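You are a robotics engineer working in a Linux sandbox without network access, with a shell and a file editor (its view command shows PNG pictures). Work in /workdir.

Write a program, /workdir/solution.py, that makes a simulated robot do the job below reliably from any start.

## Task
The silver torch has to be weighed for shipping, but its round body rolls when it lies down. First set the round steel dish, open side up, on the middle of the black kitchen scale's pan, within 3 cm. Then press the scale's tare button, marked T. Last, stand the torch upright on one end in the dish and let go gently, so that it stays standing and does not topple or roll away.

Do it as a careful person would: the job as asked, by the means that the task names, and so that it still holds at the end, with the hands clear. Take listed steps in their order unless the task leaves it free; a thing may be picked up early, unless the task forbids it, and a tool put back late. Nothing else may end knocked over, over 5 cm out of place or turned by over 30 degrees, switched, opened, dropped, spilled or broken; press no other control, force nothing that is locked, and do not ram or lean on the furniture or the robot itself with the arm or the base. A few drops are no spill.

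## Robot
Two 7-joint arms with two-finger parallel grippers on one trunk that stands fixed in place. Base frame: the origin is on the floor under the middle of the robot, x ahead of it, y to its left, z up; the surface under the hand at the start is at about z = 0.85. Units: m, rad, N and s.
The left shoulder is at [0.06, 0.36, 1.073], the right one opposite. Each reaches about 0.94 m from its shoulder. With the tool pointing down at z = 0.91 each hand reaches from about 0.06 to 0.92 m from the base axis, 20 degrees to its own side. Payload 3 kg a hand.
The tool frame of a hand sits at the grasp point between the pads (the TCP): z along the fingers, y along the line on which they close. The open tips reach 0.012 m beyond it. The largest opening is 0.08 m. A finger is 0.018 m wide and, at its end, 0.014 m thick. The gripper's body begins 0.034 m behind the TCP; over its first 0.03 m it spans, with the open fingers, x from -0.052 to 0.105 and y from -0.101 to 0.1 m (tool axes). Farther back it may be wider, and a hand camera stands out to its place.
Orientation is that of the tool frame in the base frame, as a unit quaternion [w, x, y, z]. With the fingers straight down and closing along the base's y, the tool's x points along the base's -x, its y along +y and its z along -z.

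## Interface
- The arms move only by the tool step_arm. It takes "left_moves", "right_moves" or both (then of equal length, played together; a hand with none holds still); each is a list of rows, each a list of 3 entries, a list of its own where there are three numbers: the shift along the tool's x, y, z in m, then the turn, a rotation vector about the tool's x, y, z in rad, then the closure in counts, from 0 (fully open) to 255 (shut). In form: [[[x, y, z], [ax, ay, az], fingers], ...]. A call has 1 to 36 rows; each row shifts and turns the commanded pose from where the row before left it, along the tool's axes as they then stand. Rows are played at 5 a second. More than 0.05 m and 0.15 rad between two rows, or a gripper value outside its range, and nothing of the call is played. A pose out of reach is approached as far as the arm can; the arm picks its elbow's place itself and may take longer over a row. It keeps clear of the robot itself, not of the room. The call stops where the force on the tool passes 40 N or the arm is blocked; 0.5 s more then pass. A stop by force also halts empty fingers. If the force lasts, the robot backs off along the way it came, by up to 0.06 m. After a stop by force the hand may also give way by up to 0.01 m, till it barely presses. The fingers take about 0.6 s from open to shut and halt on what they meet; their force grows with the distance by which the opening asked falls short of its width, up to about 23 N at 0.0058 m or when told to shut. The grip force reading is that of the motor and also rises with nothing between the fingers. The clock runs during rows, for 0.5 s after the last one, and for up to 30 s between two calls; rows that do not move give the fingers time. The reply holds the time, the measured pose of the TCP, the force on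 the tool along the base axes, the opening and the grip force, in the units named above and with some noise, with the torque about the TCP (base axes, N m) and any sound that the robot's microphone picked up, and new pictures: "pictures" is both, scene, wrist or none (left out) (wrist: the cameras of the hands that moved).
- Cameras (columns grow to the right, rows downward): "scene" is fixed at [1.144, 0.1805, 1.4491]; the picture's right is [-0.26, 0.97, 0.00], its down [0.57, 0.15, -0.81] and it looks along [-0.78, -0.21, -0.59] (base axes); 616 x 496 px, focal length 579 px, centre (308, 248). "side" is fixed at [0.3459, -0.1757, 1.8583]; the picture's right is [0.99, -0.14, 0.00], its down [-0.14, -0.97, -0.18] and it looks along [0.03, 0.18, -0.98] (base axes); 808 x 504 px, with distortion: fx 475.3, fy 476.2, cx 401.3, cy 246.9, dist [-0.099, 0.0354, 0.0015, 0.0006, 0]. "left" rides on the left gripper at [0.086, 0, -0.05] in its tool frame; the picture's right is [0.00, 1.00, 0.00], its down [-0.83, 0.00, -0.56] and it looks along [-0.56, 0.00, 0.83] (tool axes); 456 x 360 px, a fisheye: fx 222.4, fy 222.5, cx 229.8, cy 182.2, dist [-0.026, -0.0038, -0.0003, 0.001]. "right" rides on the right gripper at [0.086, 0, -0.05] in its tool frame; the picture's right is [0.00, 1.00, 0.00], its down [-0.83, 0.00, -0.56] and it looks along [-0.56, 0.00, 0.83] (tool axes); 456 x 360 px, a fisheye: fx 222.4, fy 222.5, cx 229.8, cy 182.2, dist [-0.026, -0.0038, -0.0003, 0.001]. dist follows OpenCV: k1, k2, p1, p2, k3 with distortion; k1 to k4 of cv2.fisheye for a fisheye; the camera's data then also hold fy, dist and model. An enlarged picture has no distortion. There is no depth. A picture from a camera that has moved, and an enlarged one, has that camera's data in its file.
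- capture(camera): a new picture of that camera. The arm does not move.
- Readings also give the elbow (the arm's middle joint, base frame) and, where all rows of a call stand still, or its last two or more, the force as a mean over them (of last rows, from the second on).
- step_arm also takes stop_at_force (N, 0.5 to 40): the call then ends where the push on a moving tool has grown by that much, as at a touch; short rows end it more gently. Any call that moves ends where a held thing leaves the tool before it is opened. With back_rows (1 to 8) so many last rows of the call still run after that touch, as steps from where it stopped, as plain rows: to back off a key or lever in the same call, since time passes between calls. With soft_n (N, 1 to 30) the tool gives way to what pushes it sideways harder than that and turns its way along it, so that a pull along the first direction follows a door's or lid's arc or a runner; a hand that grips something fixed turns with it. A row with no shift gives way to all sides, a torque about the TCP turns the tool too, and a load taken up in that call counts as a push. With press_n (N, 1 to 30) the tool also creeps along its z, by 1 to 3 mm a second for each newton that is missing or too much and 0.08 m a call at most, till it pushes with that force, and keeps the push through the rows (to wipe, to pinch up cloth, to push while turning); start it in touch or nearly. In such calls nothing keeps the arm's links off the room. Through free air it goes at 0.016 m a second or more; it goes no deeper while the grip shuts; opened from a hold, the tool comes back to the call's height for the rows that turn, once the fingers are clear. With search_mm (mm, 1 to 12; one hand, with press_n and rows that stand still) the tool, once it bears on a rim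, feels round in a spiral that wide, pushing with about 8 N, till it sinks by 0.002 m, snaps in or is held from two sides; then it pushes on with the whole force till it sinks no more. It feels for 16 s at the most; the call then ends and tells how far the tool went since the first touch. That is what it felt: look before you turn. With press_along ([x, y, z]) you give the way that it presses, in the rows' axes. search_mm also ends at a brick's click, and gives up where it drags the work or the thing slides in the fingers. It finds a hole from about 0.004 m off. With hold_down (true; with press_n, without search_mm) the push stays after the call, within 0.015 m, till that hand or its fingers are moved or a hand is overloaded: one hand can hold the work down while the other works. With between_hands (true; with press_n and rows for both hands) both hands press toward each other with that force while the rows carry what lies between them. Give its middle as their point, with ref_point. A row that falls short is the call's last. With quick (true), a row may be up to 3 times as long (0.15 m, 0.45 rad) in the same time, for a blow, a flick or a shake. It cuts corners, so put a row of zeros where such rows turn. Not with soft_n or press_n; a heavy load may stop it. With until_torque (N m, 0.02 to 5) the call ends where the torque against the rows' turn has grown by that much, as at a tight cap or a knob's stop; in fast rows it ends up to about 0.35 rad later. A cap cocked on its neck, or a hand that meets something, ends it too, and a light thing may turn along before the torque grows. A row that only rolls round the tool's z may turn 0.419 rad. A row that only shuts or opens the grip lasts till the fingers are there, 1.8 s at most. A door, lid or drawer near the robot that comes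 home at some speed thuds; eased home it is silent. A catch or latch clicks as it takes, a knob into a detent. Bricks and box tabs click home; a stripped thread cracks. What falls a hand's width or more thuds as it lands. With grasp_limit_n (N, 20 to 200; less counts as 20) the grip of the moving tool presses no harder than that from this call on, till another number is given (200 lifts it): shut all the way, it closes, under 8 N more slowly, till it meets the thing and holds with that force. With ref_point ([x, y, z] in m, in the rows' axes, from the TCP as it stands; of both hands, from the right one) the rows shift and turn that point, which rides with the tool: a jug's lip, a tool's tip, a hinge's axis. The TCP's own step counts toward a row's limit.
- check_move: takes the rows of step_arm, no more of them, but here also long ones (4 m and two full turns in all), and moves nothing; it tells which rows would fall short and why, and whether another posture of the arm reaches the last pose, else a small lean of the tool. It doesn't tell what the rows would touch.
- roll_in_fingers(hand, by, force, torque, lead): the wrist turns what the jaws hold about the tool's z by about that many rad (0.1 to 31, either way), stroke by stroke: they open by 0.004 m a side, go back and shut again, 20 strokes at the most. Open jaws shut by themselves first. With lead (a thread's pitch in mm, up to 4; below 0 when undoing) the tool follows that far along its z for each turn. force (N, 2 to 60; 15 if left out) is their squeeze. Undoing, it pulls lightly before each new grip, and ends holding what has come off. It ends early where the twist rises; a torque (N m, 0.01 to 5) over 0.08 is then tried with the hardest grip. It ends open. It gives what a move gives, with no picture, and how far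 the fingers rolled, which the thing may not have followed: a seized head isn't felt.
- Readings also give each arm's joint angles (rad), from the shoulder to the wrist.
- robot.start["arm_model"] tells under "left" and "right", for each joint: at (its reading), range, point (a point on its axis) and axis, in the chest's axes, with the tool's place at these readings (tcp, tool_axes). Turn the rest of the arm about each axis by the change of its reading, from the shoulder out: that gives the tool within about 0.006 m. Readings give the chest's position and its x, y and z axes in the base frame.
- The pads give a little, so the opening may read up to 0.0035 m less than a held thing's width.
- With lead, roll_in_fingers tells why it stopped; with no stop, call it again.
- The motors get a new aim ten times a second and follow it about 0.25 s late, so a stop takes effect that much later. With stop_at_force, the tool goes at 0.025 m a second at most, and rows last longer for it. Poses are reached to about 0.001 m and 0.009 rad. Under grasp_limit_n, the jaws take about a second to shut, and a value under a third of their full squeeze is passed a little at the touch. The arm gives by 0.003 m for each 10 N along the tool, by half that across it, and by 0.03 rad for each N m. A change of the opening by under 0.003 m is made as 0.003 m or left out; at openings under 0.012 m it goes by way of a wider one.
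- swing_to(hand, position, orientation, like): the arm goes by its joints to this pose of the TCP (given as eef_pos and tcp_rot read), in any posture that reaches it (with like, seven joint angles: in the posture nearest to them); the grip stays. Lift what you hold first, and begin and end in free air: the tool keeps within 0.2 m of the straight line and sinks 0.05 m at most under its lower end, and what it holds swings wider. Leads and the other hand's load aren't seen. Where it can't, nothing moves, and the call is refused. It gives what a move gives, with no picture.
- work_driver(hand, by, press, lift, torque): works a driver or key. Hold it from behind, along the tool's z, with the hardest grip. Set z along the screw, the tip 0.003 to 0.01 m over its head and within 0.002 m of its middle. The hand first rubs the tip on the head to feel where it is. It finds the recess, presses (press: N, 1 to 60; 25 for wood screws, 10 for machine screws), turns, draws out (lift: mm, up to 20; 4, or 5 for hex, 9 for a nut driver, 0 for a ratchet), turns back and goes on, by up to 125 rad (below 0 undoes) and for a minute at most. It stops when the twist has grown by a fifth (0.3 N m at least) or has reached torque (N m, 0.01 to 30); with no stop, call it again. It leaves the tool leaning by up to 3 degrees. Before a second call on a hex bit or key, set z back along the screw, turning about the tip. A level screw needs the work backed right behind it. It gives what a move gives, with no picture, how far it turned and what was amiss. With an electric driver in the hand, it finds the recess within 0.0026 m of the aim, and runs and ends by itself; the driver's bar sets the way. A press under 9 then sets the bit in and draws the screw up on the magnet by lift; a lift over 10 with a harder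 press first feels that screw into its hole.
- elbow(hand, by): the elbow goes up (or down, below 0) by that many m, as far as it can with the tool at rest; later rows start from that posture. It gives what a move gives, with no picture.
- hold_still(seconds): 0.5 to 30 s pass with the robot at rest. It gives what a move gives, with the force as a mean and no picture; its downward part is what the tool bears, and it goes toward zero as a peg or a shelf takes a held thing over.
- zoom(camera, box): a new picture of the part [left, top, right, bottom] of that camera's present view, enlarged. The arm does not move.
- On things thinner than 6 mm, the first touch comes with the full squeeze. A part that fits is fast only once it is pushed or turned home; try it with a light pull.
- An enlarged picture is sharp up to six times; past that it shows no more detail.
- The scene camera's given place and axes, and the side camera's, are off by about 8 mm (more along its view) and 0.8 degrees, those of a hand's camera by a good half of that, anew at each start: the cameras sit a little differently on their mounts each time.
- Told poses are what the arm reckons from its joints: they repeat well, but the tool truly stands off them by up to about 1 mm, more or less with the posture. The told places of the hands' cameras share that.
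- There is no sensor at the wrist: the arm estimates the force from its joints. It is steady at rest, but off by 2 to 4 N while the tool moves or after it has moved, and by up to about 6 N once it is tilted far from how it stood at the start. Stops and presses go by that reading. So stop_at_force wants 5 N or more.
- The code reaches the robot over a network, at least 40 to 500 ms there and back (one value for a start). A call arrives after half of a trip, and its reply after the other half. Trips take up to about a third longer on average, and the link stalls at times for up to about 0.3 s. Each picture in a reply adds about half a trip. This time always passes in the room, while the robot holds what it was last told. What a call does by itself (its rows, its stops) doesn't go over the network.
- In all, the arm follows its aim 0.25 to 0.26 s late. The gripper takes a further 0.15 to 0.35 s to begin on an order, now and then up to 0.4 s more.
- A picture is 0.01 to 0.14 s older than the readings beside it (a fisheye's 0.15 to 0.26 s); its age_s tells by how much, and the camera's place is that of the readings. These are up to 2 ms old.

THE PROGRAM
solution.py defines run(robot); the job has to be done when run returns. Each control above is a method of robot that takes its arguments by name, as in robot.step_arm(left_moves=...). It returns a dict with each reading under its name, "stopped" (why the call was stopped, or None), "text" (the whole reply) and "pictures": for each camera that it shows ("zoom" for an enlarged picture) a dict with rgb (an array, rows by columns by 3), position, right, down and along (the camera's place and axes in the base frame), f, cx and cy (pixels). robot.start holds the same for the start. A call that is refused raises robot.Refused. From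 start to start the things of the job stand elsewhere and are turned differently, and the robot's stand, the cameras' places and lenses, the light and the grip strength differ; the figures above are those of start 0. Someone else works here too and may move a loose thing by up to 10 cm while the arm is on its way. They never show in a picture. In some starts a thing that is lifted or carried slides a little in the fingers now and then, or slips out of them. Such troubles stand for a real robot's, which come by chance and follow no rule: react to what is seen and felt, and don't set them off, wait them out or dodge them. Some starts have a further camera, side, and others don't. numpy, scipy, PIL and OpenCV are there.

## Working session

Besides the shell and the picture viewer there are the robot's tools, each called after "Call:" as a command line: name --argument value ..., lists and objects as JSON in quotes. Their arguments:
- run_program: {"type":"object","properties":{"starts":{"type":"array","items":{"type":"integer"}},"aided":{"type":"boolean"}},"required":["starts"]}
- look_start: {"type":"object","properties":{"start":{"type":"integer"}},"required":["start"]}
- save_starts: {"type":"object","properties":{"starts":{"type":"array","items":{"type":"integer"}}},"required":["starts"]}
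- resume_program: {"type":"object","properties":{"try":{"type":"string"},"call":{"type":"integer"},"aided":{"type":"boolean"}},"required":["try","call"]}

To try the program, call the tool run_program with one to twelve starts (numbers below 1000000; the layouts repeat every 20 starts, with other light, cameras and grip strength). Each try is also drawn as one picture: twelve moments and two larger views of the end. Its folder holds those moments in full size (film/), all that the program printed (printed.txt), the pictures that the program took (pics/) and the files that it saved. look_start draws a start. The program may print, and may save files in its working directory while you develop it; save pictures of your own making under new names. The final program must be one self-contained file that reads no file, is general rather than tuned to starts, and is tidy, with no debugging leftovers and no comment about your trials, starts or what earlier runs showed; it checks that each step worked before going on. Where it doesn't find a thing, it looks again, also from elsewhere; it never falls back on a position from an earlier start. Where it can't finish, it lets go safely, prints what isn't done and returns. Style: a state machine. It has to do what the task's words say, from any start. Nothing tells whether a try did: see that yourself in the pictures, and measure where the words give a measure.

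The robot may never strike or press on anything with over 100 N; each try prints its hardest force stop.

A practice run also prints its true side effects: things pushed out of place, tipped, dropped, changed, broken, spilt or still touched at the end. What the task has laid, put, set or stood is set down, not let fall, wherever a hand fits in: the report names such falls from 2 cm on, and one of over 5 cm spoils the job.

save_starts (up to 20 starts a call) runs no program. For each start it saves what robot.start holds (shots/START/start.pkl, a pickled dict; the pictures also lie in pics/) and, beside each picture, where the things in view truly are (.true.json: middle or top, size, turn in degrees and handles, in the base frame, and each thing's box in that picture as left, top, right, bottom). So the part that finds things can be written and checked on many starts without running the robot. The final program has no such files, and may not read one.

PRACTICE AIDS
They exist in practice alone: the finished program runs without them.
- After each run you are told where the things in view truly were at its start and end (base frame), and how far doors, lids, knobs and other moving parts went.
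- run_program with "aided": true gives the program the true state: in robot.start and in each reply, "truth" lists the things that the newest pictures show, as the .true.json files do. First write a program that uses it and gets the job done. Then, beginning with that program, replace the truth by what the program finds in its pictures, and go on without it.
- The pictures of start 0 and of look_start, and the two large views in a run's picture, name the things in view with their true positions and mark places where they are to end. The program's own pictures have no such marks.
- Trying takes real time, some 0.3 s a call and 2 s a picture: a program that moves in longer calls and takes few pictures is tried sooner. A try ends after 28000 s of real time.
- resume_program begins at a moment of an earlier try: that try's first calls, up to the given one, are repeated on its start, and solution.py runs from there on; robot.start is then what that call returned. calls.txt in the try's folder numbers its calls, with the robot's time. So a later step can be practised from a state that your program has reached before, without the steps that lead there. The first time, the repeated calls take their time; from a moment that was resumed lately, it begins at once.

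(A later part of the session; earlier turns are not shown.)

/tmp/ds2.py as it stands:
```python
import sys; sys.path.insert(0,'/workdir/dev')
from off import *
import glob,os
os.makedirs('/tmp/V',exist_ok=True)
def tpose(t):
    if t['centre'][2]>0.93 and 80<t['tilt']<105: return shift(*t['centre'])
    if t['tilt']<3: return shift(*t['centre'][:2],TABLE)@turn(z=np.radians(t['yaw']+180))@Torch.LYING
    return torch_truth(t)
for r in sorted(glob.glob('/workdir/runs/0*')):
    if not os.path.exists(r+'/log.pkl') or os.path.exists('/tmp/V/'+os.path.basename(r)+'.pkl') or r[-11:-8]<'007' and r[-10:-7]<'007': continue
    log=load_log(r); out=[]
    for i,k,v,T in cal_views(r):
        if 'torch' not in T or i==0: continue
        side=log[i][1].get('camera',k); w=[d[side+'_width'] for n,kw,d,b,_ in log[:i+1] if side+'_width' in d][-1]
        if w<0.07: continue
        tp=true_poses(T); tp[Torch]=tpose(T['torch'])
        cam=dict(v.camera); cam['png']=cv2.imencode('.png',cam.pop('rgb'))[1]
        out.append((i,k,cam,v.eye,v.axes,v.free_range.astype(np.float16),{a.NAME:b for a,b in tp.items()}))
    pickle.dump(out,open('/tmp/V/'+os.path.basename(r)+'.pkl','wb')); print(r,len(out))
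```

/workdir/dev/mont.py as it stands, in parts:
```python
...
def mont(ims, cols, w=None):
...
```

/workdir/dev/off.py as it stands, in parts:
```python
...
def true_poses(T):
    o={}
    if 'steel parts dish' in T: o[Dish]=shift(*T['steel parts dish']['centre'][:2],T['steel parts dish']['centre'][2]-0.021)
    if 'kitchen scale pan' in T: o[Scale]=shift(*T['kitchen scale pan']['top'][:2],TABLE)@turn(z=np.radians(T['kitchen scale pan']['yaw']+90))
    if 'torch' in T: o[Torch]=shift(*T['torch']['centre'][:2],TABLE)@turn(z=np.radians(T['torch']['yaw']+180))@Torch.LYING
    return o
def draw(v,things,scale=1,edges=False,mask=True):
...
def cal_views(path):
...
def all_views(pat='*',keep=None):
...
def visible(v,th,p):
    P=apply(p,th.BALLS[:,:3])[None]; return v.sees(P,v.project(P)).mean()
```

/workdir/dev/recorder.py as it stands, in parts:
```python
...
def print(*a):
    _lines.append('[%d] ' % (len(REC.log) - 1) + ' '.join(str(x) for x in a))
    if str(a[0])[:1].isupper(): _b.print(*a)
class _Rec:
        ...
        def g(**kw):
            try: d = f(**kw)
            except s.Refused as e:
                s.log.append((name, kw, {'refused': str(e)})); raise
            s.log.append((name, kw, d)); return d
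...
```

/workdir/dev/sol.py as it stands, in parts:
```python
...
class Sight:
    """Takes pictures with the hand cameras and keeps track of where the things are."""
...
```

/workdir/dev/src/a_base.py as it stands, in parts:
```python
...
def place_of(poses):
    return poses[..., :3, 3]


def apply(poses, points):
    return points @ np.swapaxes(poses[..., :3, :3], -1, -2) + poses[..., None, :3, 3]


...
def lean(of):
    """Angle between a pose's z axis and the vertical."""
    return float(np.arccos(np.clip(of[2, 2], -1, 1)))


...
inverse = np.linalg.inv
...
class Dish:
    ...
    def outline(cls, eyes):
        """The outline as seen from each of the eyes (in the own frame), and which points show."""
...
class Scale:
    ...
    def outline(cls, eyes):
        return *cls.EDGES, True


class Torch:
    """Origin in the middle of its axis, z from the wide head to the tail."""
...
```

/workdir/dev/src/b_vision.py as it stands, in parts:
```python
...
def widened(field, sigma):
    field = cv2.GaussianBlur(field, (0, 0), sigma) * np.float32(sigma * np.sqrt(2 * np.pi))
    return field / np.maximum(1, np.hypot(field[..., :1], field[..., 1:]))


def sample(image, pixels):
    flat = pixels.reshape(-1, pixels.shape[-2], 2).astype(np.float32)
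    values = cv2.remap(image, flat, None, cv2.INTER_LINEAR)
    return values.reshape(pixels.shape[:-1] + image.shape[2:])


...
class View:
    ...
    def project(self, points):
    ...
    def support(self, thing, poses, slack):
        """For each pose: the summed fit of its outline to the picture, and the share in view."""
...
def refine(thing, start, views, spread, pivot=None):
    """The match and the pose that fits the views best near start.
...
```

Call:
run_program --starts '[44,47,48,49,50,51]' --aided true

```text
start 44: the program ran to its end; ended at 162 s after 98 calls; force stops 0; side effects: none; picture: runs/010_start44/film.png
truly, at the start (base frame, m): steel parts dish middle [0.457, 0.1, 0.871], turned -131.0 degrees; kitchen scale pan top [0.728, 0.181, 0.868], turned -87.0 degrees; kitchen scale tare button middle [0.627, 0.12, 0.869], slid to -0.0 (shut 0.0, open 0.002); torch middle [0.483, -0.161, 0.872], turned -2.0 degrees; parts dish top [0.457, 0.1, 0.864], turned -131.0 degrees; ink pad middle [0.69, -0.09, 0.858], turned -94.0 degrees; rubber stamp middle [0.63, 0.01, 0.889], turned -82.0 degrees; pencil middle [0.873, -0.067, 0.927], turned -90.0 degrees; lid middle [0.64, -0.41, 1.06], turned -70.0 degrees; index card middle [0.63, -0.27, 0.851], turned -85.0 degrees; pencil middle [0.887, -0.067, 0.927], turned -90.0 degrees; pen pot middle [0.88, -0.05, 0.899], turned -90.0 degrees; water bottle middle [0.64, -0.41, 0.956], turned -70.0 degrees; pen middle [0.69, 0.32, 0.855], turned -10.0 degrees; grey laptop right key middle [0.725, 0.473, 0.873], slid to -0.0 (shut 0.0, open 0.002); grey laptop down key middle [0.725, 0.491, 0.873], slid to -0.0 (shut 0.0, open 0.002)
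truly, at the end (base frame, m): steel parts dish middle [0.729, 0.185, 0.889], turned -81.0 degrees; kitchen scale pan top [0.728, 0.181, 0.868], turned -87.0 degrees; kitchen scale tare button middle [0.627, 0.12, 0.869], slid to -0.0 (shut 0.0, open 0.002); torch middle [0.73, 0.186, 0.964], turned 8.0 degrees; parts dish top [0.729, 0.185, 0.882], turned -81.0 degrees; lid middle [0.64, -0.41, 1.06], turned -70.0 degrees; water bottle middle [0.64, -0.41, 0.956], turned -70.0 degrees; index card middle [0.63, -0.27, 0.851], turned -85.0 degrees; pen middle [0.69, 0.32, 0.855], turned -10.0 degrees; rubber stamp middle [0.63, 0.01, 0.889], turned -82.0 degrees; kitchen scale middle [0.71, 0.18, 0.859], turned -87.0 degrees; ink pad middle [0.69, -0.09, 0.858], turned -94.0 degrees
truly, parts that move: kitchen scale tare button slides from 0 (shut) to 2 (open) mm: -0 at the start, -0 to 1.4 on the way, -0 at the end; grey laptop right key slides from 0 (shut) to 2 (open) mm: -0 at the start, -0 to -0 on the way, -0 at the end; grey laptop down key slides from 0 (shut) to 2 (open) mm: -0 at the start, -0 to -0 on the way, -0 at the end; grey laptop shift key slides from 0 (shut) to 2 (open) mm: -0 at the start, -0 to -0 on the way, -0 at the end; grey laptop enter key slides from 0 (shut) to 2 (open) mm: -0 at the start, -0 to -0 on the way, -0 at the end; grey laptop backslash key slides from 0 (shut) to 2 (open) mm: -0 at the start, -0 to -0 on the way, -0 at the end; grey laptop delete key slides from 0 (shut) to 2 (open) mm: -0 at the start, -0 to -0 on the way, -0 at the end; right cupboard left door turns from 0 (shut) to 100 (open) degrees: 0 at the start, 0 to 0 on the way, 0 at the end
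The dish is not where it was seen before.
The dish is not where it was seen before.
Done: the dish is on the pan, the scale is tared and the torch stands in the dish.

start 47: the program ran to its end; ended at 327 s after 183 calls; force stops 0; side effects: none; picture: runs/010_start47/film.png
truly, at the start (base frame, m): steel parts dish middle [0.359, 0.132, 0.871], turned 89.0 degrees; kitchen scale pan top [0.628, 0.131, 0.868], turned -87.0 degrees; kitchen scale tare button middle [0.527, 0.07, 0.869], slid to -0.0 (shut 0.0, open 0.002); torch middle [0.342, -0.072, 0.872], turned -79.0 degrees; parts dish top [0.359, 0.132, 0.864], turned 89.0 degrees; pencil middle [0.773, -0.117, 0.927], turned -90.0 degrees; ink pad middle [0.59, -0.14, 0.858], turned -94.0 degrees; pencil middle [0.787, -0.117, 0.927], turned -90.0 degrees; lid middle [0.54, -0.46, 1.06], turned -70.0 degrees; pen pot middle [0.78, -0.1, 0.899], turned -90.0 degrees; index card middle [0.53, -0.32, 0.851], turned -85.0 degrees; rubber stamp middle [0.53, -0.04, 0.889], turned -82.0 degrees; water bottle middle [0.54, -0.46, 0.956], turned -70.0 degrees; leaflet tray middle [0.8, -0.35, 0.882], turned -92.0 degrees; price list booklet middle [0.82, -0.355, 0.856], turned -94.0 degrees; grey laptop right key middle [0.625, 0.423, 0.873], slid to -0.0 (shut 0.0, open 0.002)
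truly, at the end (base frame, m): steel parts dish middle [0.633, 0.131, 0.889], turned 81.0 degrees; kitchen scale pan top [0.628, 0.131, 0.868], turned -87.0 degrees; kitchen scale tare button middle [0.527, 0.07, 0.869], slid to -0.0 (shut 0.0, open 0.002); torch middle [0.634, 0.129, 0.964], turned 6.0 degrees; parts dish top [0.633, 0.131, 0.882], turned 81.0 degrees; lid middle [0.54, -0.46, 1.06], turned -70.0 degrees; water bottle middle [0.54, -0.46, 0.956], turned -70.0 degrees; index card middle [0.53, -0.32, 0.851], turned -85.0 degrees; pen middle [0.59, 0.27, 0.855], turned -10.0 degrees; ink pad middle [0.59, -0.14, 0.858], turned -94.0 degrees; rubber stamp middle [0.53, -0.04, 0.889], turned -82.0 degrees; kitchen scale middle [0.61, 0.13, 0.859], turned -87.0 degrees; grey laptop right key middle [0.625, 0.423, 0.873], slid to -0.0 (shut 0.0, open 0.002); demo flyer middle [0.385, 0.52, 0.85], its own corners [[0.301, 0.423, 0.85], [0.448, 0.408, 0.85], [0.47, 0.617, 0.85], [0.323, 0.632, 0.85]], 100% lying open; grey laptop down key middle [0.625, 0.441, 0.873], slid to -0.0 (shut 0.0, open 0.002); grey laptop end key middle [0.643, 0.423, 0.873], slid to -0.0 (shut 0.0, open 0.002)
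truly, parts that move: kitchen scale tare button slides from 0 (shut) to 2 (open) mm: -0 at the start, -0 to 1.4 on the way, -0 at the end; grey laptop right key slides from 0 (shut) to 2 (open) mm: -0 at the start, -0 to -0 on the way, -0 at the end; grey laptop down key slides from 0 (shut) to 2 (open) mm: -0 at the start, -0 to -0 on the way, -0 at the end; grey laptop end key slides from 0 (shut) to 2 (open) mm: -0 at the start, -0 to -0 on the way, -0 at the end; grey laptop up key slides from 0 (shut) to 2 (open) mm: -0 at the start, -0 to -0 on the way, -0 at the end; grey laptop pgdn key slides from 0 (shut) to 2 (open) mm: -0 at the start, -0 to -0 on the way, -0 at the end; grey laptop shift key slides from 0 (shut) to 2 (open) mm: -0 at the start, -0 to -0 on the way, -0 at the end; grey laptop left key slides from 0 (shut) to 2 (open) mm: -0 at the start, -0 to -0 on the way, -0 at the end
Setback in carry: stopped in row 8 (left hand): the held thing left the tool; the commanded pose is now the measured one
Setback in carry: stopped in row 4 (right hand): the held thing left the tool; the commanded pose is now the measured one
Done: the dish is on the pan, the scale is tared and the torch stands in the dish.

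start 48: the program ran to its end; ended at 179 s after 106 calls; force stops 0; side effects: none; picture: runs/010_start48/film.png
truly, at the start (base frame, m): steel parts dish middle [0.485, 0.277, 0.871], turned 96.0 degrees; kitchen scale pan top [0.728, 0.131, 0.868], turned -87.0 degrees; kitchen scale tare button middle [0.627, 0.07, 0.869], slid to -0.0 (shut 0.0, open 0.002); torch middle [0.464, 0.007, 0.872], turned -160.0 degrees; parts dish top [0.485, 0.277, 0.864], turned 96.0 degrees; rubber stamp middle [0.63, -0.04, 0.889], turned -82.0 degrees; ink pad middle [0.69, -0.14, 0.858], turned -94.0 degrees; kitchen scale middle [0.71, 0.13, 0.859], turned -87.0 degrees; demo flyer middle [0.485, 0.52, 0.85], its own corners [[0.401, 0.423, 0.85], [0.548, 0.408, 0.85], [0.57, 0.617, 0.85], [0.423, 0.632, 0.85]], 100% lying open; pencil middle [0.873, -0.117, 0.927], turned -90.0 degrees; pencil middle [0.887, -0.117, 0.927], turned -90.0 degrees; pen pot middle [0.88, -0.1, 0.899], turned -90.0 degrees; index card middle [0.63, -0.32, 0.851], turned -85.0 degrees; pen middle [0.69, 0.27, 0.855], turned -10.0 degrees; grey laptop right key middle [0.725, 0.423, 0.873], slid to -0.0 (shut 0.0, open 0.002); grey laptop down key middle [0.725, 0.441, 0.873], slid to -0.0 (shut 0.0, open 0.002)
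truly, at the end (base frame, m): steel parts dish middle [0.725, 0.128, 0.889], turned 108.0 degrees; kitchen scale pan top [0.728, 0.131, 0.868], turned -87.0 degrees; kitchen scale tare button middle [0.627, 0.07, 0.869], slid to -0.0 (shut 0.0, open 0.002); torch middle [0.716, 0.13, 0.964], turned 25.0 degrees; parts dish top [0.725, 0.128, 0.882], turned 108.0 degrees; lid middle [0.64, -0.46, 1.06], turned -70.0 degrees; water bottle middle [0.64, -0.46, 0.956], turned -70.0 degrees; index card middle [0.63, -0.32, 0.851], turned -85.0 degrees; pen middle [0.69, 0.27, 0.855], turned -10.0 degrees; rubber stamp middle [0.63, -0.04, 0.889], turned -82.0 degrees; demo flyer middle [0.485, 0.52, 0.85], its own corners [[0.401, 0.423, 0.85], [0.548, 0.408, 0.85], [0.57, 0.617, 0.85], [0.423, 0.632, 0.85]], 100% lying open; ink pad middle [0.69, -0.14, 0.858], turned -94.0 degrees
truly, parts that move: kitchen scale tare button slides from 0 (shut) to 2 (open) mm: -0 at the start, -0 to 1.4 on the way, -0 at the end; grey laptop right key slides from 0 (shut) to 2 (open) mm: -0 at the start, -0 to -0 on the way, -0 at the end; grey laptop down key slides from 0 (shut) to 2 (open) mm: -0 at the start, -0 to -0 on the way, -0 at the end; grey laptop end key slides from 0 (shut) to 2 (open) mm: -0 at the start, -0 to -0 on the way, -0 at the end; grey laptop up key slides from 0 (shut) to 2 (open) mm: -0 at the start, -0 to -0 on the way, -0 at the end; grey laptop pgdn key slides from 0 (shut) to 2 (open) mm: -0 at the start, -0 to -0 on the way, -0 at the end; grey laptop shift key slides from 0 (shut) to 2 (open) mm: -0 at the start, -0 to -0 on the way, -0 at the end; grey laptop left key slides from 0 (shut) to 2 (open) mm: -0 at the start, -0 to -0 on the way, -0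 at the end
Setback in carry: stopped in row 5 (left hand): the held thing left the tool; the commanded pose is now the measured one
Done: the dish is on the pan, the scale is tared and the torch stands in the dish.

start 49: the program ran to its end; ended at 140 s after 83 calls; force stops 0; side effects: none; picture: runs/010_start49/film.png
truly, at the start (base frame, m): steel parts dish middle [0.411, 0.05, 0.871], turned -173.0 degrees; kitchen scale pan top [0.678, 0.131, 0.868], turned -87.0 degrees; kitchen scale tare button middle [0.577, 0.07, 0.869], slid to -0.0 (shut 0.0, open 0.002); torch middle [0.407, -0.14, 0.872], turned 46.0 degrees; parts dish top [0.411, 0.05, 0.864], turned -173.0 degrees; pen middle [0.64, 0.27, 0.855], turned -10.0 degrees; kitchen scale middle [0.66, 0.13, 0.859], turned -87.0 degrees; lid middle [0.59, -0.46, 1.06], turned -70.0 degrees; grey laptop right key middle [0.675, 0.423, 0.873], slid to -0.0 (shut 0.0, open 0.002); grey laptop end key middle [0.693, 0.423, 0.873], slid to -0.0 (shut 0.0, open 0.002); grey laptop down key middle [0.675, 0.441, 0.873], slid to -0.0 (shut 0.0, open 0.002); ink pad middle [0.64, -0.14, 0.858], turned -94.0 degrees; rubber stamp middle [0.58, -0.04, 0.889], turned -82.0 degrees; grey laptop pgdn key middle [0.71, 0.423, 0.873], slid to -0.0 (shut 0.0, open 0.002); grey laptop pgup key middle [0.728, 0.423, 0.873], slid to -0.0 (shut 0.0, open 0.002); grey laptop up key middle [0.674, 0.459, 0.873], slid to -0.0 (shut 0.0, open 0.002)
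truly, at the end (base frame, m): steel parts dish middle [0.676, 0.13, 0.889], turned -161.0 degrees; kitchen scale pan top [0.678, 0.131, 0.868], turned -87.0 degrees; kitchen scale tare button middle [0.577, 0.07, 0.869], slid to -0.0 (shut 0.0, open 0.002); torch middle [0.671, 0.132, 0.964], turned 114.0 degrees; parts dish top [0.676, 0.13, 0.882], turned -161.0 degrees; lid middle [0.59, -0.46, 1.06], turned -70.0 degrees; water bottle middle [0.59, -0.46, 0.956], turned -70.0 degrees; index card middle [0.58, -0.32, 0.851], turned -85.0 degrees; pen middle [0.64, 0.27, 0.855], turned -10.0 degrees; ink pad middle [0.64, -0.14, 0.858], turned -94.0 degrees; rubber stamp middle [0.58, -0.04, 0.889], turned -82.0 degrees; demo flyer middle [0.435, 0.52, 0.85], its own corners [[0.351, 0.423, 0.85], [0.498, 0.408, 0.85], [0.52, 0.617, 0.85], [0.373, 0.632, 0.85]], 100% lying open; kitchen scale middle [0.66, 0.13, 0.859], turned -87.0 degrees
truly, parts that move: kitchen scale tare button slides from 0 (shut) to 2 (open) mm: -0 at the start, -0 to 1.4 on the way, -0 at the end; grey laptop right key slides from 0 (shut) to 2 (open) mm: -0 at the start, -0 to -0 on the way, -0 at the end; grey laptop end key slides from 0 (shut) to 2 (open) mm: -0 at the start, -0 to -0 on the way, -0 at the end; grey laptop down key slides from 0 (shut) to 2 (open) mm: -0 at the start, -0 to -0 on the way, -0 at the end; grey laptop pgdn key slides from 0 (shut) to 2 (open) mm: -0 at the start, -0 to -0 on the way, -0 at the end; grey laptop pgup key slides from 0 (shut) to 2 (open) mm: -0 at the start, -0 to -0 on the way, -0 at the end; grey laptop up key slides from 0 (shut) to 2 (open) mm: -0 at the start, -0 to -0 on the way, -0 at the end; grey laptop shift key slides from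 0 (shut) to 2 (open) mm: -0 at the start, -0 to -0 on the way, -0 at the end
Done: the dish is on the pan, the scale is tared and the torch stands in the dish.

start 50: the program ran to its end; ended at 153 s after 84 calls; force stops 0; side effects: none; picture: runs/010_start50/film.png
truly, at the start (base frame, m): steel parts dish middle [0.404, 0.145, 0.871], turned -14.0 degrees; kitchen scale pan top [0.678, 0.131, 0.868], turned -87.0 degrees; kitchen scale tare button middle [0.577, 0.07, 0.869], slid to -0.0 (shut 0.0, open 0.002); torch middle [0.403, -0.147, 0.872], turned 168.0 degrees; parts dish top [0.404, 0.145, 0.864], turned -14.0 degrees; rubber stamp middle [0.58, -0.04, 0.889], turned -82.0 degrees; ink pad middle [0.64, -0.14, 0.858], turned -94.0 degrees; pen middle [0.64, 0.27, 0.855], turned -10.0 degrees; pencil middle [0.823, -0.117, 0.927], turned -90.0 degrees; pencil middle [0.837, -0.117, 0.927], turned -90.0 degrees; grey laptop right key middle [0.675, 0.423, 0.873], slid to -0.0 (shut 0.0, open 0.002); index card middle [0.58, -0.32, 0.851], turned -85.0 degrees; pen pot middle [0.83, -0.1, 0.899], turned -90.0 degrees; grey laptop down key middle [0.675, 0.441, 0.873], slid to -0.0 (shut 0.0, open 0.002); grey laptop end key middle [0.693, 0.423, 0.873], slid to -0.0 (shut 0.0, open 0.002); grey laptop up key middle [0.674, 0.459, 0.873], slid to -0.0 (shut 0.0, open 0.002)
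truly, at the end (base frame, m): steel parts dish middle [0.676, 0.131, 0.889], turned -43.0 degrees; kitchen scale pan top [0.678, 0.131, 0.868], turned -87.0 degrees; kitchen scale tare button middle [0.577, 0.07, 0.869], slid to -0.0 (shut 0.0, open 0.002); torch middle [0.671, 0.129, 0.964], turned 21.0 degrees; parts dish top [0.676, 0.131, 0.882], turned -43.0 degrees; lid middle [0.59, -0.46, 1.06], turned -70.0 degrees; water bottle middle [0.59, -0.46, 0.956], turned -70.0 degrees; index card middle [0.58, -0.32, 0.851], turned -85.0 degrees; pen middle [0.64, 0.27, 0.855], turned -10.0 degrees; ink pad middle [0.64, -0.14, 0.858], turned -94.0 degrees; rubber stamp middle [0.58, -0.04, 0.889], turned -82.0 degrees; demo flyer middle [0.435, 0.52, 0.85], its own corners [[0.351, 0.423, 0.85], [0.498, 0.408, 0.85], [0.52, 0.617, 0.85], [0.373, 0.632, 0.85]], 100% lying open; kitchen scale middle [0.66, 0.13, 0.859], turned -87.0 degrees
truly, parts that move: kitchen scale tare button slides from 0 (shut) to 2 (open) mm: -0 at the start, -0 to 1.5 on the way, -0 at the end; grey laptop right key slides from 0 (shut) to 2 (open) mm: -0 at the start, -0 to -0 on the way, -0 at the end; grey laptop down key slides from 0 (shut) to 2 (open) mm: -0 at the start, -0 to -0 on the way, -0 at the end; grey laptop end key slides from 0 (shut) to 2 (open) mm: -0 at the start, -0 to -0 on the way, -0 at the end; grey laptop up key slides from 0 (shut) to 2 (open) mm: -0 at the start, -0 to -0 on the way, -0 at the end; grey laptop shift key slides from 0 (shut) to 2 (open) mm: -0 at the start, -0 to -0 on the way, -0 at the end; right cupboard left door turns from 0 (shut) to 100 (open) degrees: 0 at the start, 0 to 0 on the way, 0 at the end; grey laptop enter key slides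 from 0 (shut) to 2 (open) mm: -0 at the start, -0 to -0 on the way, -0 at the end
Done: the dish is on the pan, the scale is tared and the torch stands in the dish.

start 51: the program ran to its end; ended at 167 s after 104 calls; force stops 0; side effects: none; picture: runs/010_start51/film.png
truly, at the start (base frame, m): steel parts dish middle [0.389, 0.084, 0.871], turned 90.0 degrees; kitchen scale pan top [0.678, 0.181, 0.868], turned -87.0 degrees; kitchen scale tare button middle [0.577, 0.12, 0.869], slid to -0.0 (shut 0.0, open 0.002); torch middle [0.44, -0.209, 0.872], turned 77.0 degrees; parts dish top [0.389, 0.084, 0.864], turned 90.0 degrees; lid middle [0.59, -0.41, 1.06], turned -70.0 degrees; pen middle [0.64, 0.32, 0.855], turned -10.0 degrees; kitchen scale middle [0.66, 0.18, 0.859], turned -87.0 degrees; water bottle middle [0.59, -0.41, 0.956], turned -70.0 degrees; index card middle [0.58, -0.27, 0.851], turned -85.0 degrees; grey laptop right key middle [0.675, 0.473, 0.873], slid to -0.0 (shut 0.0, open 0.002); grey laptop end key middle [0.693, 0.473, 0.873], slid to -0.0 (shut 0.0, open 0.002); ink pad middle [0.64, -0.09, 0.858], turned -94.0 degrees; grey laptop down key middle [0.675, 0.491, 0.873], slid to -0.0 (shut 0.0, open 0.002); pencil middle [0.823, -0.067, 0.927], turned -90.0 degrees; grey laptop pgdn key middle [0.71, 0.473, 0.873], slid to -0.0 (shut 0.0, open 0.002)
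truly, at the end (base frame, m): steel parts dish middle [0.681, 0.181, 0.889], turned 77.0 degrees; kitchen scale pan top [0.678, 0.181, 0.868], turned -87.0 degrees; kitchen scale tare button middle [0.577, 0.12, 0.869], slid to -0.0 (shut 0.0, open 0.002); torch middle [0.679, 0.184, 0.964], turned -19.0 degrees; parts dish top [0.681, 0.181, 0.882], turned 77.0 degrees; lid middle [0.59, -0.41, 1.06], turned -70.0 degrees; water bottle middle [0.59, -0.41, 0.956], turned -70.0 degrees; index card middle [0.58, -0.27, 0.851], turned -85.0 degrees; pen middle [0.64, 0.32, 0.855], turned -10.0 degrees; kitchen scale middle [0.66, 0.18, 0.859], turned -87.0 degrees; ink pad middle [0.64, -0.09, 0.858], turned -94.0 degrees; rubber stamp middle [0.58, 0.01, 0.889], turned -82.0 degrees
truly, parts that move: kitchen scale tare button slides from 0 (shut) to 2 (open) mm: -0 at the start, -0 to 1.4 on the way, -0 at the end; grey laptop right key slides from 0 (shut) to 2 (open) mm: -0 at the start, -0 to -0 on the way, -0 at the end; grey laptop end key slides from 0 (shut) to 2 (open) mm: -0 at the start, -0 to -0 on the way, -0 at the end; grey laptop down key slides from 0 (shut) to 2 (open) mm: -0 at the start, -0 to -0 on the way, -0 at the end; grey laptop pgdn key slides from 0 (shut) to 2 (open) mm: -0 at the start, -0 to -0 on the way, -0 at the end; right cupboard left door turns from 0 (shut) to 100 (open) degrees: 0 at the start, 0 to 0 on the way, 0 at the end; grey laptop pgup key slides from 0 (shut) to 2 (open) mm: -0 at the start, -0 to -0 on the way, -0 at the end; right cupboard right door turns from 0 (shut) to 100 (open) degrees: 0 at the start, 0 to 0 on the way, 0 at the end
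Setback in take: the fingers missed the dish
Done: the dish is on the pan, the scale is tared and the torch stands in the dish.
```

```bash
cd /workdir; cp -r dev/src /tmp/src_010; cat > dev/stats.py <<'E'
import sys,re,glob,numpy as np,collections
S=collections.defaultdict(list)
for f in sorted(sum([glob.glob('/workdir/runs/%s*/detail.txt'%p) for p in sys.argv[1:]],[])):
    st=None; name=f.split('/')[-2][9:]; n=0
    for l in open(f):
        w=l.split()
        if len(w)<3: continue
        tag=name+w[0]
        if w[1]=='--': st=w[2]; n=0
        elif w[1] in('fit','loose'): n+=w[1]=='fit'; S[w[1],st+(str(n) if st=='close_in' else ''),w[2]].append((float(w[3]),tag))
        elif w[1]=='held': S['held',st].append((float(w[2]),tag))
        elif w[1]=='touch': S['touch dz',].append((float(w[2])*1000,tag)); S['touch lean',].append((float(w[3]),tag))
        elif w[1]=='press': S['press',w[3]].append((float(w[2]),tag))
        elif w[1]=='glyphs': S['glyphs',w[2]].append((0,tag))
        elif w[1]=='plan': S['plan',].append((min(float(x) for x in re.findall(r'float64\((.*?)\)',l)),tag))
for k in sorted(S):
    v=sorted(S[k]); print(*k,'n=%d'%len(v),'low',' '.join('%g@%s'%x for x in v[:3]),'med %g'%v[len(v)//2][0],'max %g@%s'%v[-1])
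E
python dev/stats.py 010; grep -v "^\[[0-9]*\] -- " runs/010_start47/detail.txt | sed 's/np.float64//g' | cut -c1-150 | sed -n 18,90p; grep -v "^\[[0-9]*\] -- " runs/010_start51/detail.txt | cut -c1-150 | head -14
```

```text
fit close_in1 dish n=12 low 0.6@44[22] 0.62@44[13] 0.62@51[13] med 0.69 max 0.78@50[14]
fit close_in1 scale n=7 low 0.67@51[61] 0.7@49[40] 0.71@48[62] med 0.72 max 0.76@44[54]
fit close_in1 torch n=6 low 0.45@48[82] 0.46@51[81] 0.49@49[60] med 0.49 max 0.62@47[159]
fit close_in2 dish n=11 low 0.54@51[37] 0.61@44[16] 0.65@44[30] med 0.68 max 0.85@50[17]
fit close_in2 scale n=7 low 0.53@44[57] 0.56@48[65] 0.67@47[110] med 0.81 max 0.87@50[44]
fit close_in2 torch n=6 low 0.4@50[64] 0.43@51[84] 0.44@48[85] med 0.49 max 0.54@49[63]
fit survey dish n=29 low 0.1@51[28] 0.59@44[96] 0.63@48[103] med 0.78 max 0.89@47[7]
fit survey scale n=29 low 0.63@49[80] 0.64@47[180] 0.64@49[53] med 0.7 max 0.89@44[6]
fit survey torch n=65 low 0.19@47[9] 0.2@47[98] 0.22@47[12] med 0.46 max 0.77@51[76]
glyphs 0 n=1 low 0@47[14] med 0 max 0@47[14]
glyphs 1 n=6 low 0@47[103] 0@47[129] 0@47[155] med 0 max 0@47[70]
glyphs 2 n=12 low 0@44[70] 0@44[9] 0@48[31] med 0 max 0@51[9]
glyphs 4 n=10 low 0@44[50] 0@44[98] 0@48[106] med 0 max 0@51[57]
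held align n=12 low 0.52@49[22] 0.56@44[36] 0.58@48[44] med 0.77 max 0.88@44[84]
held carry n=12 low 0.46@44[34] 0.56@48[42] 0.56@49[20] med 0.86 max 0.91@47[167]
held set_down n=12 low 0.42@44[38] 0.54@49[24] 0.65@48[46] med 0.74 max 0.94@51[92]
loose close_in1 torch n=4 low 0.49@51[81] 0.54@48[82] 0.56@49[60] med 0.56 max 0.57@50[61]
loose close_in2 torch n=4 low 0.49@51[84] 0.57@50[64] 0.6@47[162] med 0.6 max 0.65@48[85]
loose survey dish n=1 low 0.64@51[28] med 0.64 max 0.64@51[28]
loose survey torch n=45 low 0.19@47[65] 0.22@47[124] 0.22@47[98] med 0.41 max 0.64@44[97]
plan n=25 low 15.8@47[103] 15.9@44[50] 15.9@47[129] med 47.6 max 77.6@50[57]
press True n=7 low 0.8809@47[138] 0.8812@44[59] 0.8812@48[67] med 0.8813 max 0.8823@47[112]
touch dz n=12 low -1.9@47[85] -1.1@50[25] -0.2@44[38] med 1.6 max 2.7@48[93]
touch lean n=12 low 0.001@44[86] 0.002@51[45] 0.005@44[38] med 0.006 max 0.032@48[93]
[21] fit dish 0.8 [0.359 0.132 0.85 ] 0.0
[24] Setback in carry: stopped in row 8 (left hand): the held thing left the tool; the commanded pose is now the measured one
[33] fit scale 0.82 [0.63 0.13 0.85] 0.0
[34] fit dish 0.87 [0.383 0.16  0.85 ] 0.0
[35] fit torch 0.46 [ 0.338 -0.072  0.869] 1.61
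[35] loose torch 0.48 [ 0.337 -0.079  0.882] 1.67
[36] fit torch 0.46 [ 0.338 -0.073  0.869] 1.61
[36] loose torch 0.49 [ 0.337 -0.079  0.882] 1.67
[37] fit torch 0.34 [0.355 0.439 0.869] 1.61
[37] loose torch 0.36 [0.357 0.438 0.89 ] 1.77
[38] fit torch 0.23 [0.39  0.483 0.869] 1.61
[38] loose torch 0.26 [0.391 0.492 0.854] 1.39
[39] fit torch 0.31 [ 0.78  -0.36   0.869] 1.61
[39] loose torch 0.43 [ 0.736 -0.346  0.888] 1.19
[40] fit torch 0.28 [ 0.78  -0.36   0.869] 1.61
[40] loose torch 0.42 [ 0.776 -0.357  0.862] 1.9
[41] fit torch 0.45 [ 0.338 -0.072  0.869] 1.61
[41] loose torch 0.5 [ 0.337 -0.08   0.883] 1.68
[42] glyphs 1
[42] plan [(158.9), (48.6)] [ 0.6  0.3  0.2  1.5  0.3  1.5 -0.4] [ 0.06  -0.028  0.031] [(0.51, 0.17, 0.94, -25), (0.63, 0.13, 0.94, -49), (0.63, 0.13
[46] fit dish 0.67 [0.382 0.16  0.85 ] 0.0
[49] fit dish 0.78 [0.382 0.159 0.85 ] 0.0
[52] Setback in carry: stopped in row 4 (right hand): the held thing left the tool; the commanded pose is now the measured one
[61] fit scale 0.83 [0.63 0.13 0.85] 0.0
[62] fit dish 0.86 [0.384 0.161 0.85 ] 0.0
[63] fit torch 0.49 [ 0.338 -0.073  0.869] 1.61
[63] loose torch 0.5 [ 0.336 -0.077  0.879] 1.67
[64] fit torch 0.44 [ 0.338 -0.073  0.869] 1.61
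[64] loose torch 0.49 [ 0.336 -0.08   0.884] 1.68
[65] fit torch 0.23 [0.642 0.449 0.869] 1.61
[65] loose torch 0.19 [0.722 0.501 0.886] 1.15
[66] fit torch 0.28 [ 0.78  -0.361  0.869] 1.61
[66] loose torch 0.41 [ 0.749 -0.348  0.878] 1.18
[67] fit torch 0.3 [ 0.764 -0.36   0.869] 1.61
[67] loose torch 0.4 [ 0.736 -0.346  0.886] 1.17
[68] fit torch 0.35 [0.355 0.438 0.869] 1.61
[68] loose torch 0.39 [0.357 0.442 0.877] 1.57
[69] fit torch 0.23 [0.391 0.483 0.869] 1.61
[69] loose torch 0.26 [0.393 0.475 0.888] 1.4
[70] glyphs 1
[70] plan [(48.3), (49.2)] [ 0.1 -0.5  0.   2.4  0.3  1.4 -0.4] [0.033 0.057 0.031] [(0.5, 0.13, 0.95, 3), (0.63, 0.13, 0.95, 1), (0.63, 0.13, 0.89, 1
[74] fit dish 0.75 [0.383 0.161 0.85 ] 0.0
[77] fit dish 0.66 [0.383 0.162 0.85 ] 0.0
[81] held 0.68 0.41 [ 0.0039 -0.0561  0.0545] [-0.03 -0.03 -0.03]
[83] held 0.67 0.63 [ 0.0041 -0.0537  0.0516] [-0.01  0.01  0.02]
[85] held 0.67 0.65 [ 0.0029 -0.0567  0.0547] [ 0.01 -0.01 -0.01]
[85] touch -0.0019 0.005
[94] fit scale 0.65 [0.629 0.13  0.85 ] 0.0
[95] fit dish 0.8 [0.634 0.13  0.868] 0.0
[96] fit torch 0.45 [ 0.337 -0.072  0.869] 1.61
[96] loose torch 0.5 [ 0.336 -0.08   0.884] 1.68
[97] fit torch 0.48 [ 0.338 -0.072  0.869] 1.61
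[97] loose torch 0.51 [ 0.336 -0.081  0.886] 1.69
[98] fit torch 0.2 [0.639 0.446 0.869] 1.61
[98] loose torch 0.22 [0.623 0.444 0.886] 1.44
[99] fit torch 0.24 [0.39  0.483 0.869] 1.61
[99] loose torch 0.27 [0.391 0.495 0.851] 1.44
[100] fit torch 0.31 [ 0.78  -0.361  0.869] 1.61
[100] loose torch 0.42 [ 0.718 -0.343  0.901] 1.11
[101] fit torch 0.3 [ 0.761 -0.36   0.869] 1.61
[101] loose torch 0.42 [ 0.774 -0.357  0.864] 1.9
[102] fit torch 0.35 [0.355 0.438 0.869] 1.61
[102] loose torch 0.4 [0.357 0.439 0.889] 1.76
[103] glyphs 1
[103] plan [(15.8), (15.9)] [ 0.4 -0.   0.2  1.9  0.   1.3 -1.9] [-0.104 -0.056  0.033] []
[107] fit scale 0.72 [0.63  0.129 0.85 ] 0.0
[110] fit scale 0.67 [0.63  0.131 0.85 ] 0.0
[112] press 0.8823 True
[120] fit scale 0.65 [0.629 0.132 0.85 ] 0.0
[121] fit dish 0.78 [0.635 0.131 0.868] 0.0
[122] fit torch 0.41 [ 0.337 -0.072  0.869] 1.61
[122] loose torch 0.47 [ 0.336 -0.08   0.885] 1.68
[123] fit torch 0.47 [ 0.338 -0.072  0.869] 1.61
[6] fit scale 0.86 [0.678 0.18  0.85 ] 0.0
[7] fit dish 0.8 [0.388 0.081 0.85 ] 0.0
[8] fit torch 0.75 [ 0.439 -0.21   0.869] 1.61
[9] glyphs 2
[9] plan [np.float64(49.1), np.float64(49.5)] [ 0.2 -0.3  0.1  2.2  0.3  1.4 -0.4] [0.037 0.054 0.031] [(0.53, 0.15, 0.94, 19), (0.68, 0.18, 0.94, 41)
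[13] fit dish 0.62 [0.389 0.082 0.85 ] 0.0
[16] fit dish 0.75 [0.387 0.086 0.85 ] 0.0
[18] Setback in take: the fingers missed the dish
[27] fit scale 0.85 [0.678 0.182 0.85 ] 0.0
[28] fit dish 0.1 [0.433 0.023 0.85 ] 0.0
[28] loose dish 0.64 [0.424 0.005 0.857] 0.01
[29] fit torch 0.77 [ 0.439 -0.209  0.869] 1.61
[30] glyphs 2
[30] plan [np.float64(106.6), np.float64(47.6)] [ 0.6 -0.6  0.1  2.5  0.1  0.9  1.4] [ 0.    -0.066  0.031] [(0.52, 0.13, 0.92, -46), (0.68, 0.18, 0.9
```

```bash
cd /workdir; python /tmp/ds2.py >/dev/null; cat > /tmp/a.py <<'E'
import sys; sys.path.insert(0,'/workdir/dev')
from off import *
ims=[]
for r,ids in (('47',(14,103,96,162)),('50',(61,64)),('48',(85,)),('51',(84,))):
    V=cal_views('/workdir/runs/010_start'+r)
    for i,k,v,T in V:
        if i in ids:
            t=true_poses(T)[Torch]; s,p=refine(Torch,t,[v],Sight.FLAT)
            f,sh=v.support(Torch,p[None],0.001); print(r,i,round(s,2),f.round(2),sh.round(2),place_of(inverse(t)@p))
            ims.append(draw(v,[(Torch,p)],1,mask=False))
cv2.imwrite('/tmp/x.png',mont(ims,4,400))
E
python /tmp/a.py
```

```text
47 14 0.0 [[0. 0. 0. 0. 0. 0. 0.]] [[0. 0. 0. 0. 0. 0. 0.]] [-0.001 -0.008  0.021]
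47 96 0.45 [[0.65 0.73 0.58 0.79 0.18 0.23 0.34]] [[1. 1. 1. 1. 1. 1. 1.]] [-0.     0.004  0.001]
47 103 0.0 [[0. 0. 0. 0. 0. 0. 0.]] [[0. 0. 0. 0. 0. 0. 0.]] [-0.001 -0.008  0.021]
47 162 0.51 [[0.52 0.46 0.61 0.64 0.39 0.33 0.73]] [[1. 1. 1. 1. 1. 1. 1.]] [-0.     0.002  0.001]
50 61 0.49 [[0.66 0.5  0.48 0.27 0.26 0.79 0.67]] [[1. 1. 1. 1. 1. 1. 1.]] [-0.    -0.     0.001]
50 64 0.4 [[0.71 0.18 0.41 0.26 0.41 0.3  0.75]] [[1. 1. 1. 1. 1. 1. 1.]] [-0.    -0.001  0.001]
48 85 0.44 [[0.46 0.37 0.41 0.33 0.5  0.39 0.64]] [[1. 1. 1. 1. 1. 1. 1.]] [-0.    -0.002  0.002]
51 84 0.43 [[0.55 0.4  0.47 0.41 0.28 0.37 0.61]] [[1. 1. 1. 1. 1. 1. 1.]] [-0.    -0.001  0.001]
```

View /tmp/x.png

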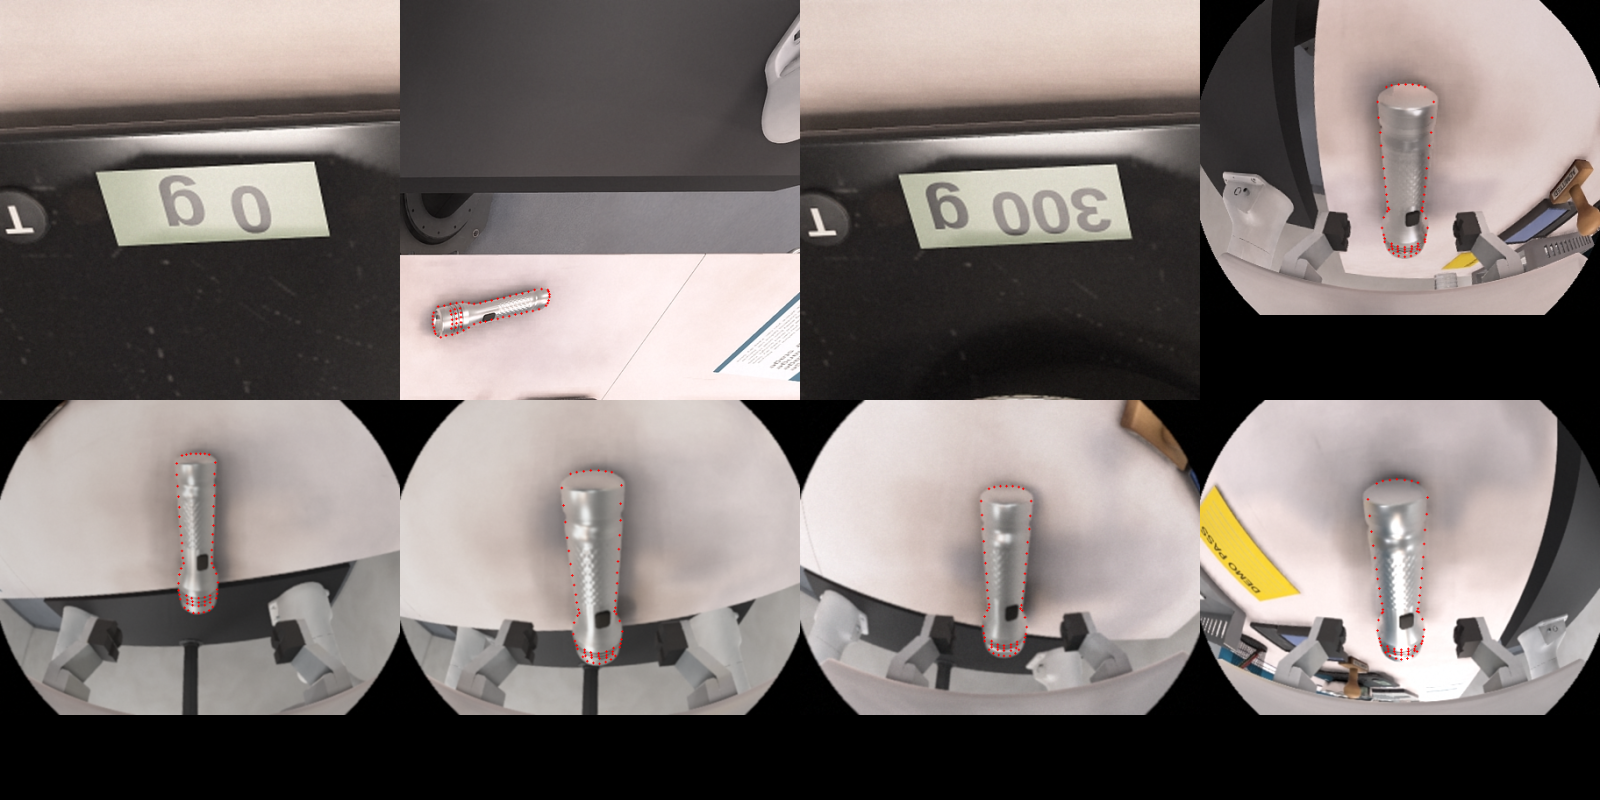

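```bash
cd /workdir; cat > /tmp/a.py <<'E'
import sys; sys.path.insert(0,'/workdir/dev')
from off import *
offs=np.arange(-0.005,0.00501,0.00025); acc={}
for n,k,v,tp in all_views('*',lambda n,k,e,tp:n>'007'):
    t=tp[Torch]; vis=visible(v,Torch,t); near=np.linalg.norm(v.eye-place_of(t))
    if not(vis==1 and (k=='zoom' or near<0.25) and (lean(t)>1.5 or lean(t)<.01)): continue
    s,p=refine(Torch,t,[v],Sight.FLAT)
    if s<0.4: continue
    lab='stand' if lean(t)<.01 else 'zoom' if k=='zoom' else 'close'
    pts,tan,c,m,_=Torch.outline(apply(inverse(p),v.eye[None])); P=apply(p,pts[0]); px=v.project(P)
    dx,dy=(v.project(apply(p,pts[0]+1e-4*tan[0]))-px).T; o=np.stack([-dy,dx],-1)/np.hypot(dx,dy)[:,None]
    zoom=v.camera['f']/np.linalg.norm(P-v.eye,axis=1)
    e=sample(widened(v.edges,0.8),px[:,None]+o[:,None]*offs[:,None]*zoom[:,None,None]); a,b=o[:,:1],o[:,1:]
    acc.setdefault(lab,[]).append(e[...,0]*(a*a-b*b)+e[...,1]*2*a*b)
ims=[]
for lab,a in acc.items():
    m=np.mean(a,0); print(lab,len(a)); im=cv2.resize(np.uint8(np.clip(m*300,0,255)),None,fx=10,fy=10,interpolation=cv2.INTER_NEAREST)
    im=cv2.cvtColor(im,cv2.COLOR_GRAY2BGR); im[:,205]=(0,0,255)
    for r in (7,18,25,36,41,46,51,58): im[r*10]=(0,255,0)
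    cv2.putText(im,lab,(3,15),0,0.6,(0,255,255)); ims.append(im)
cv2.imwrite('/tmp/x.png',mont(ims,3))
E
python /tmp/a.py
```

```text
close 21
zoom 56
stand 42
```

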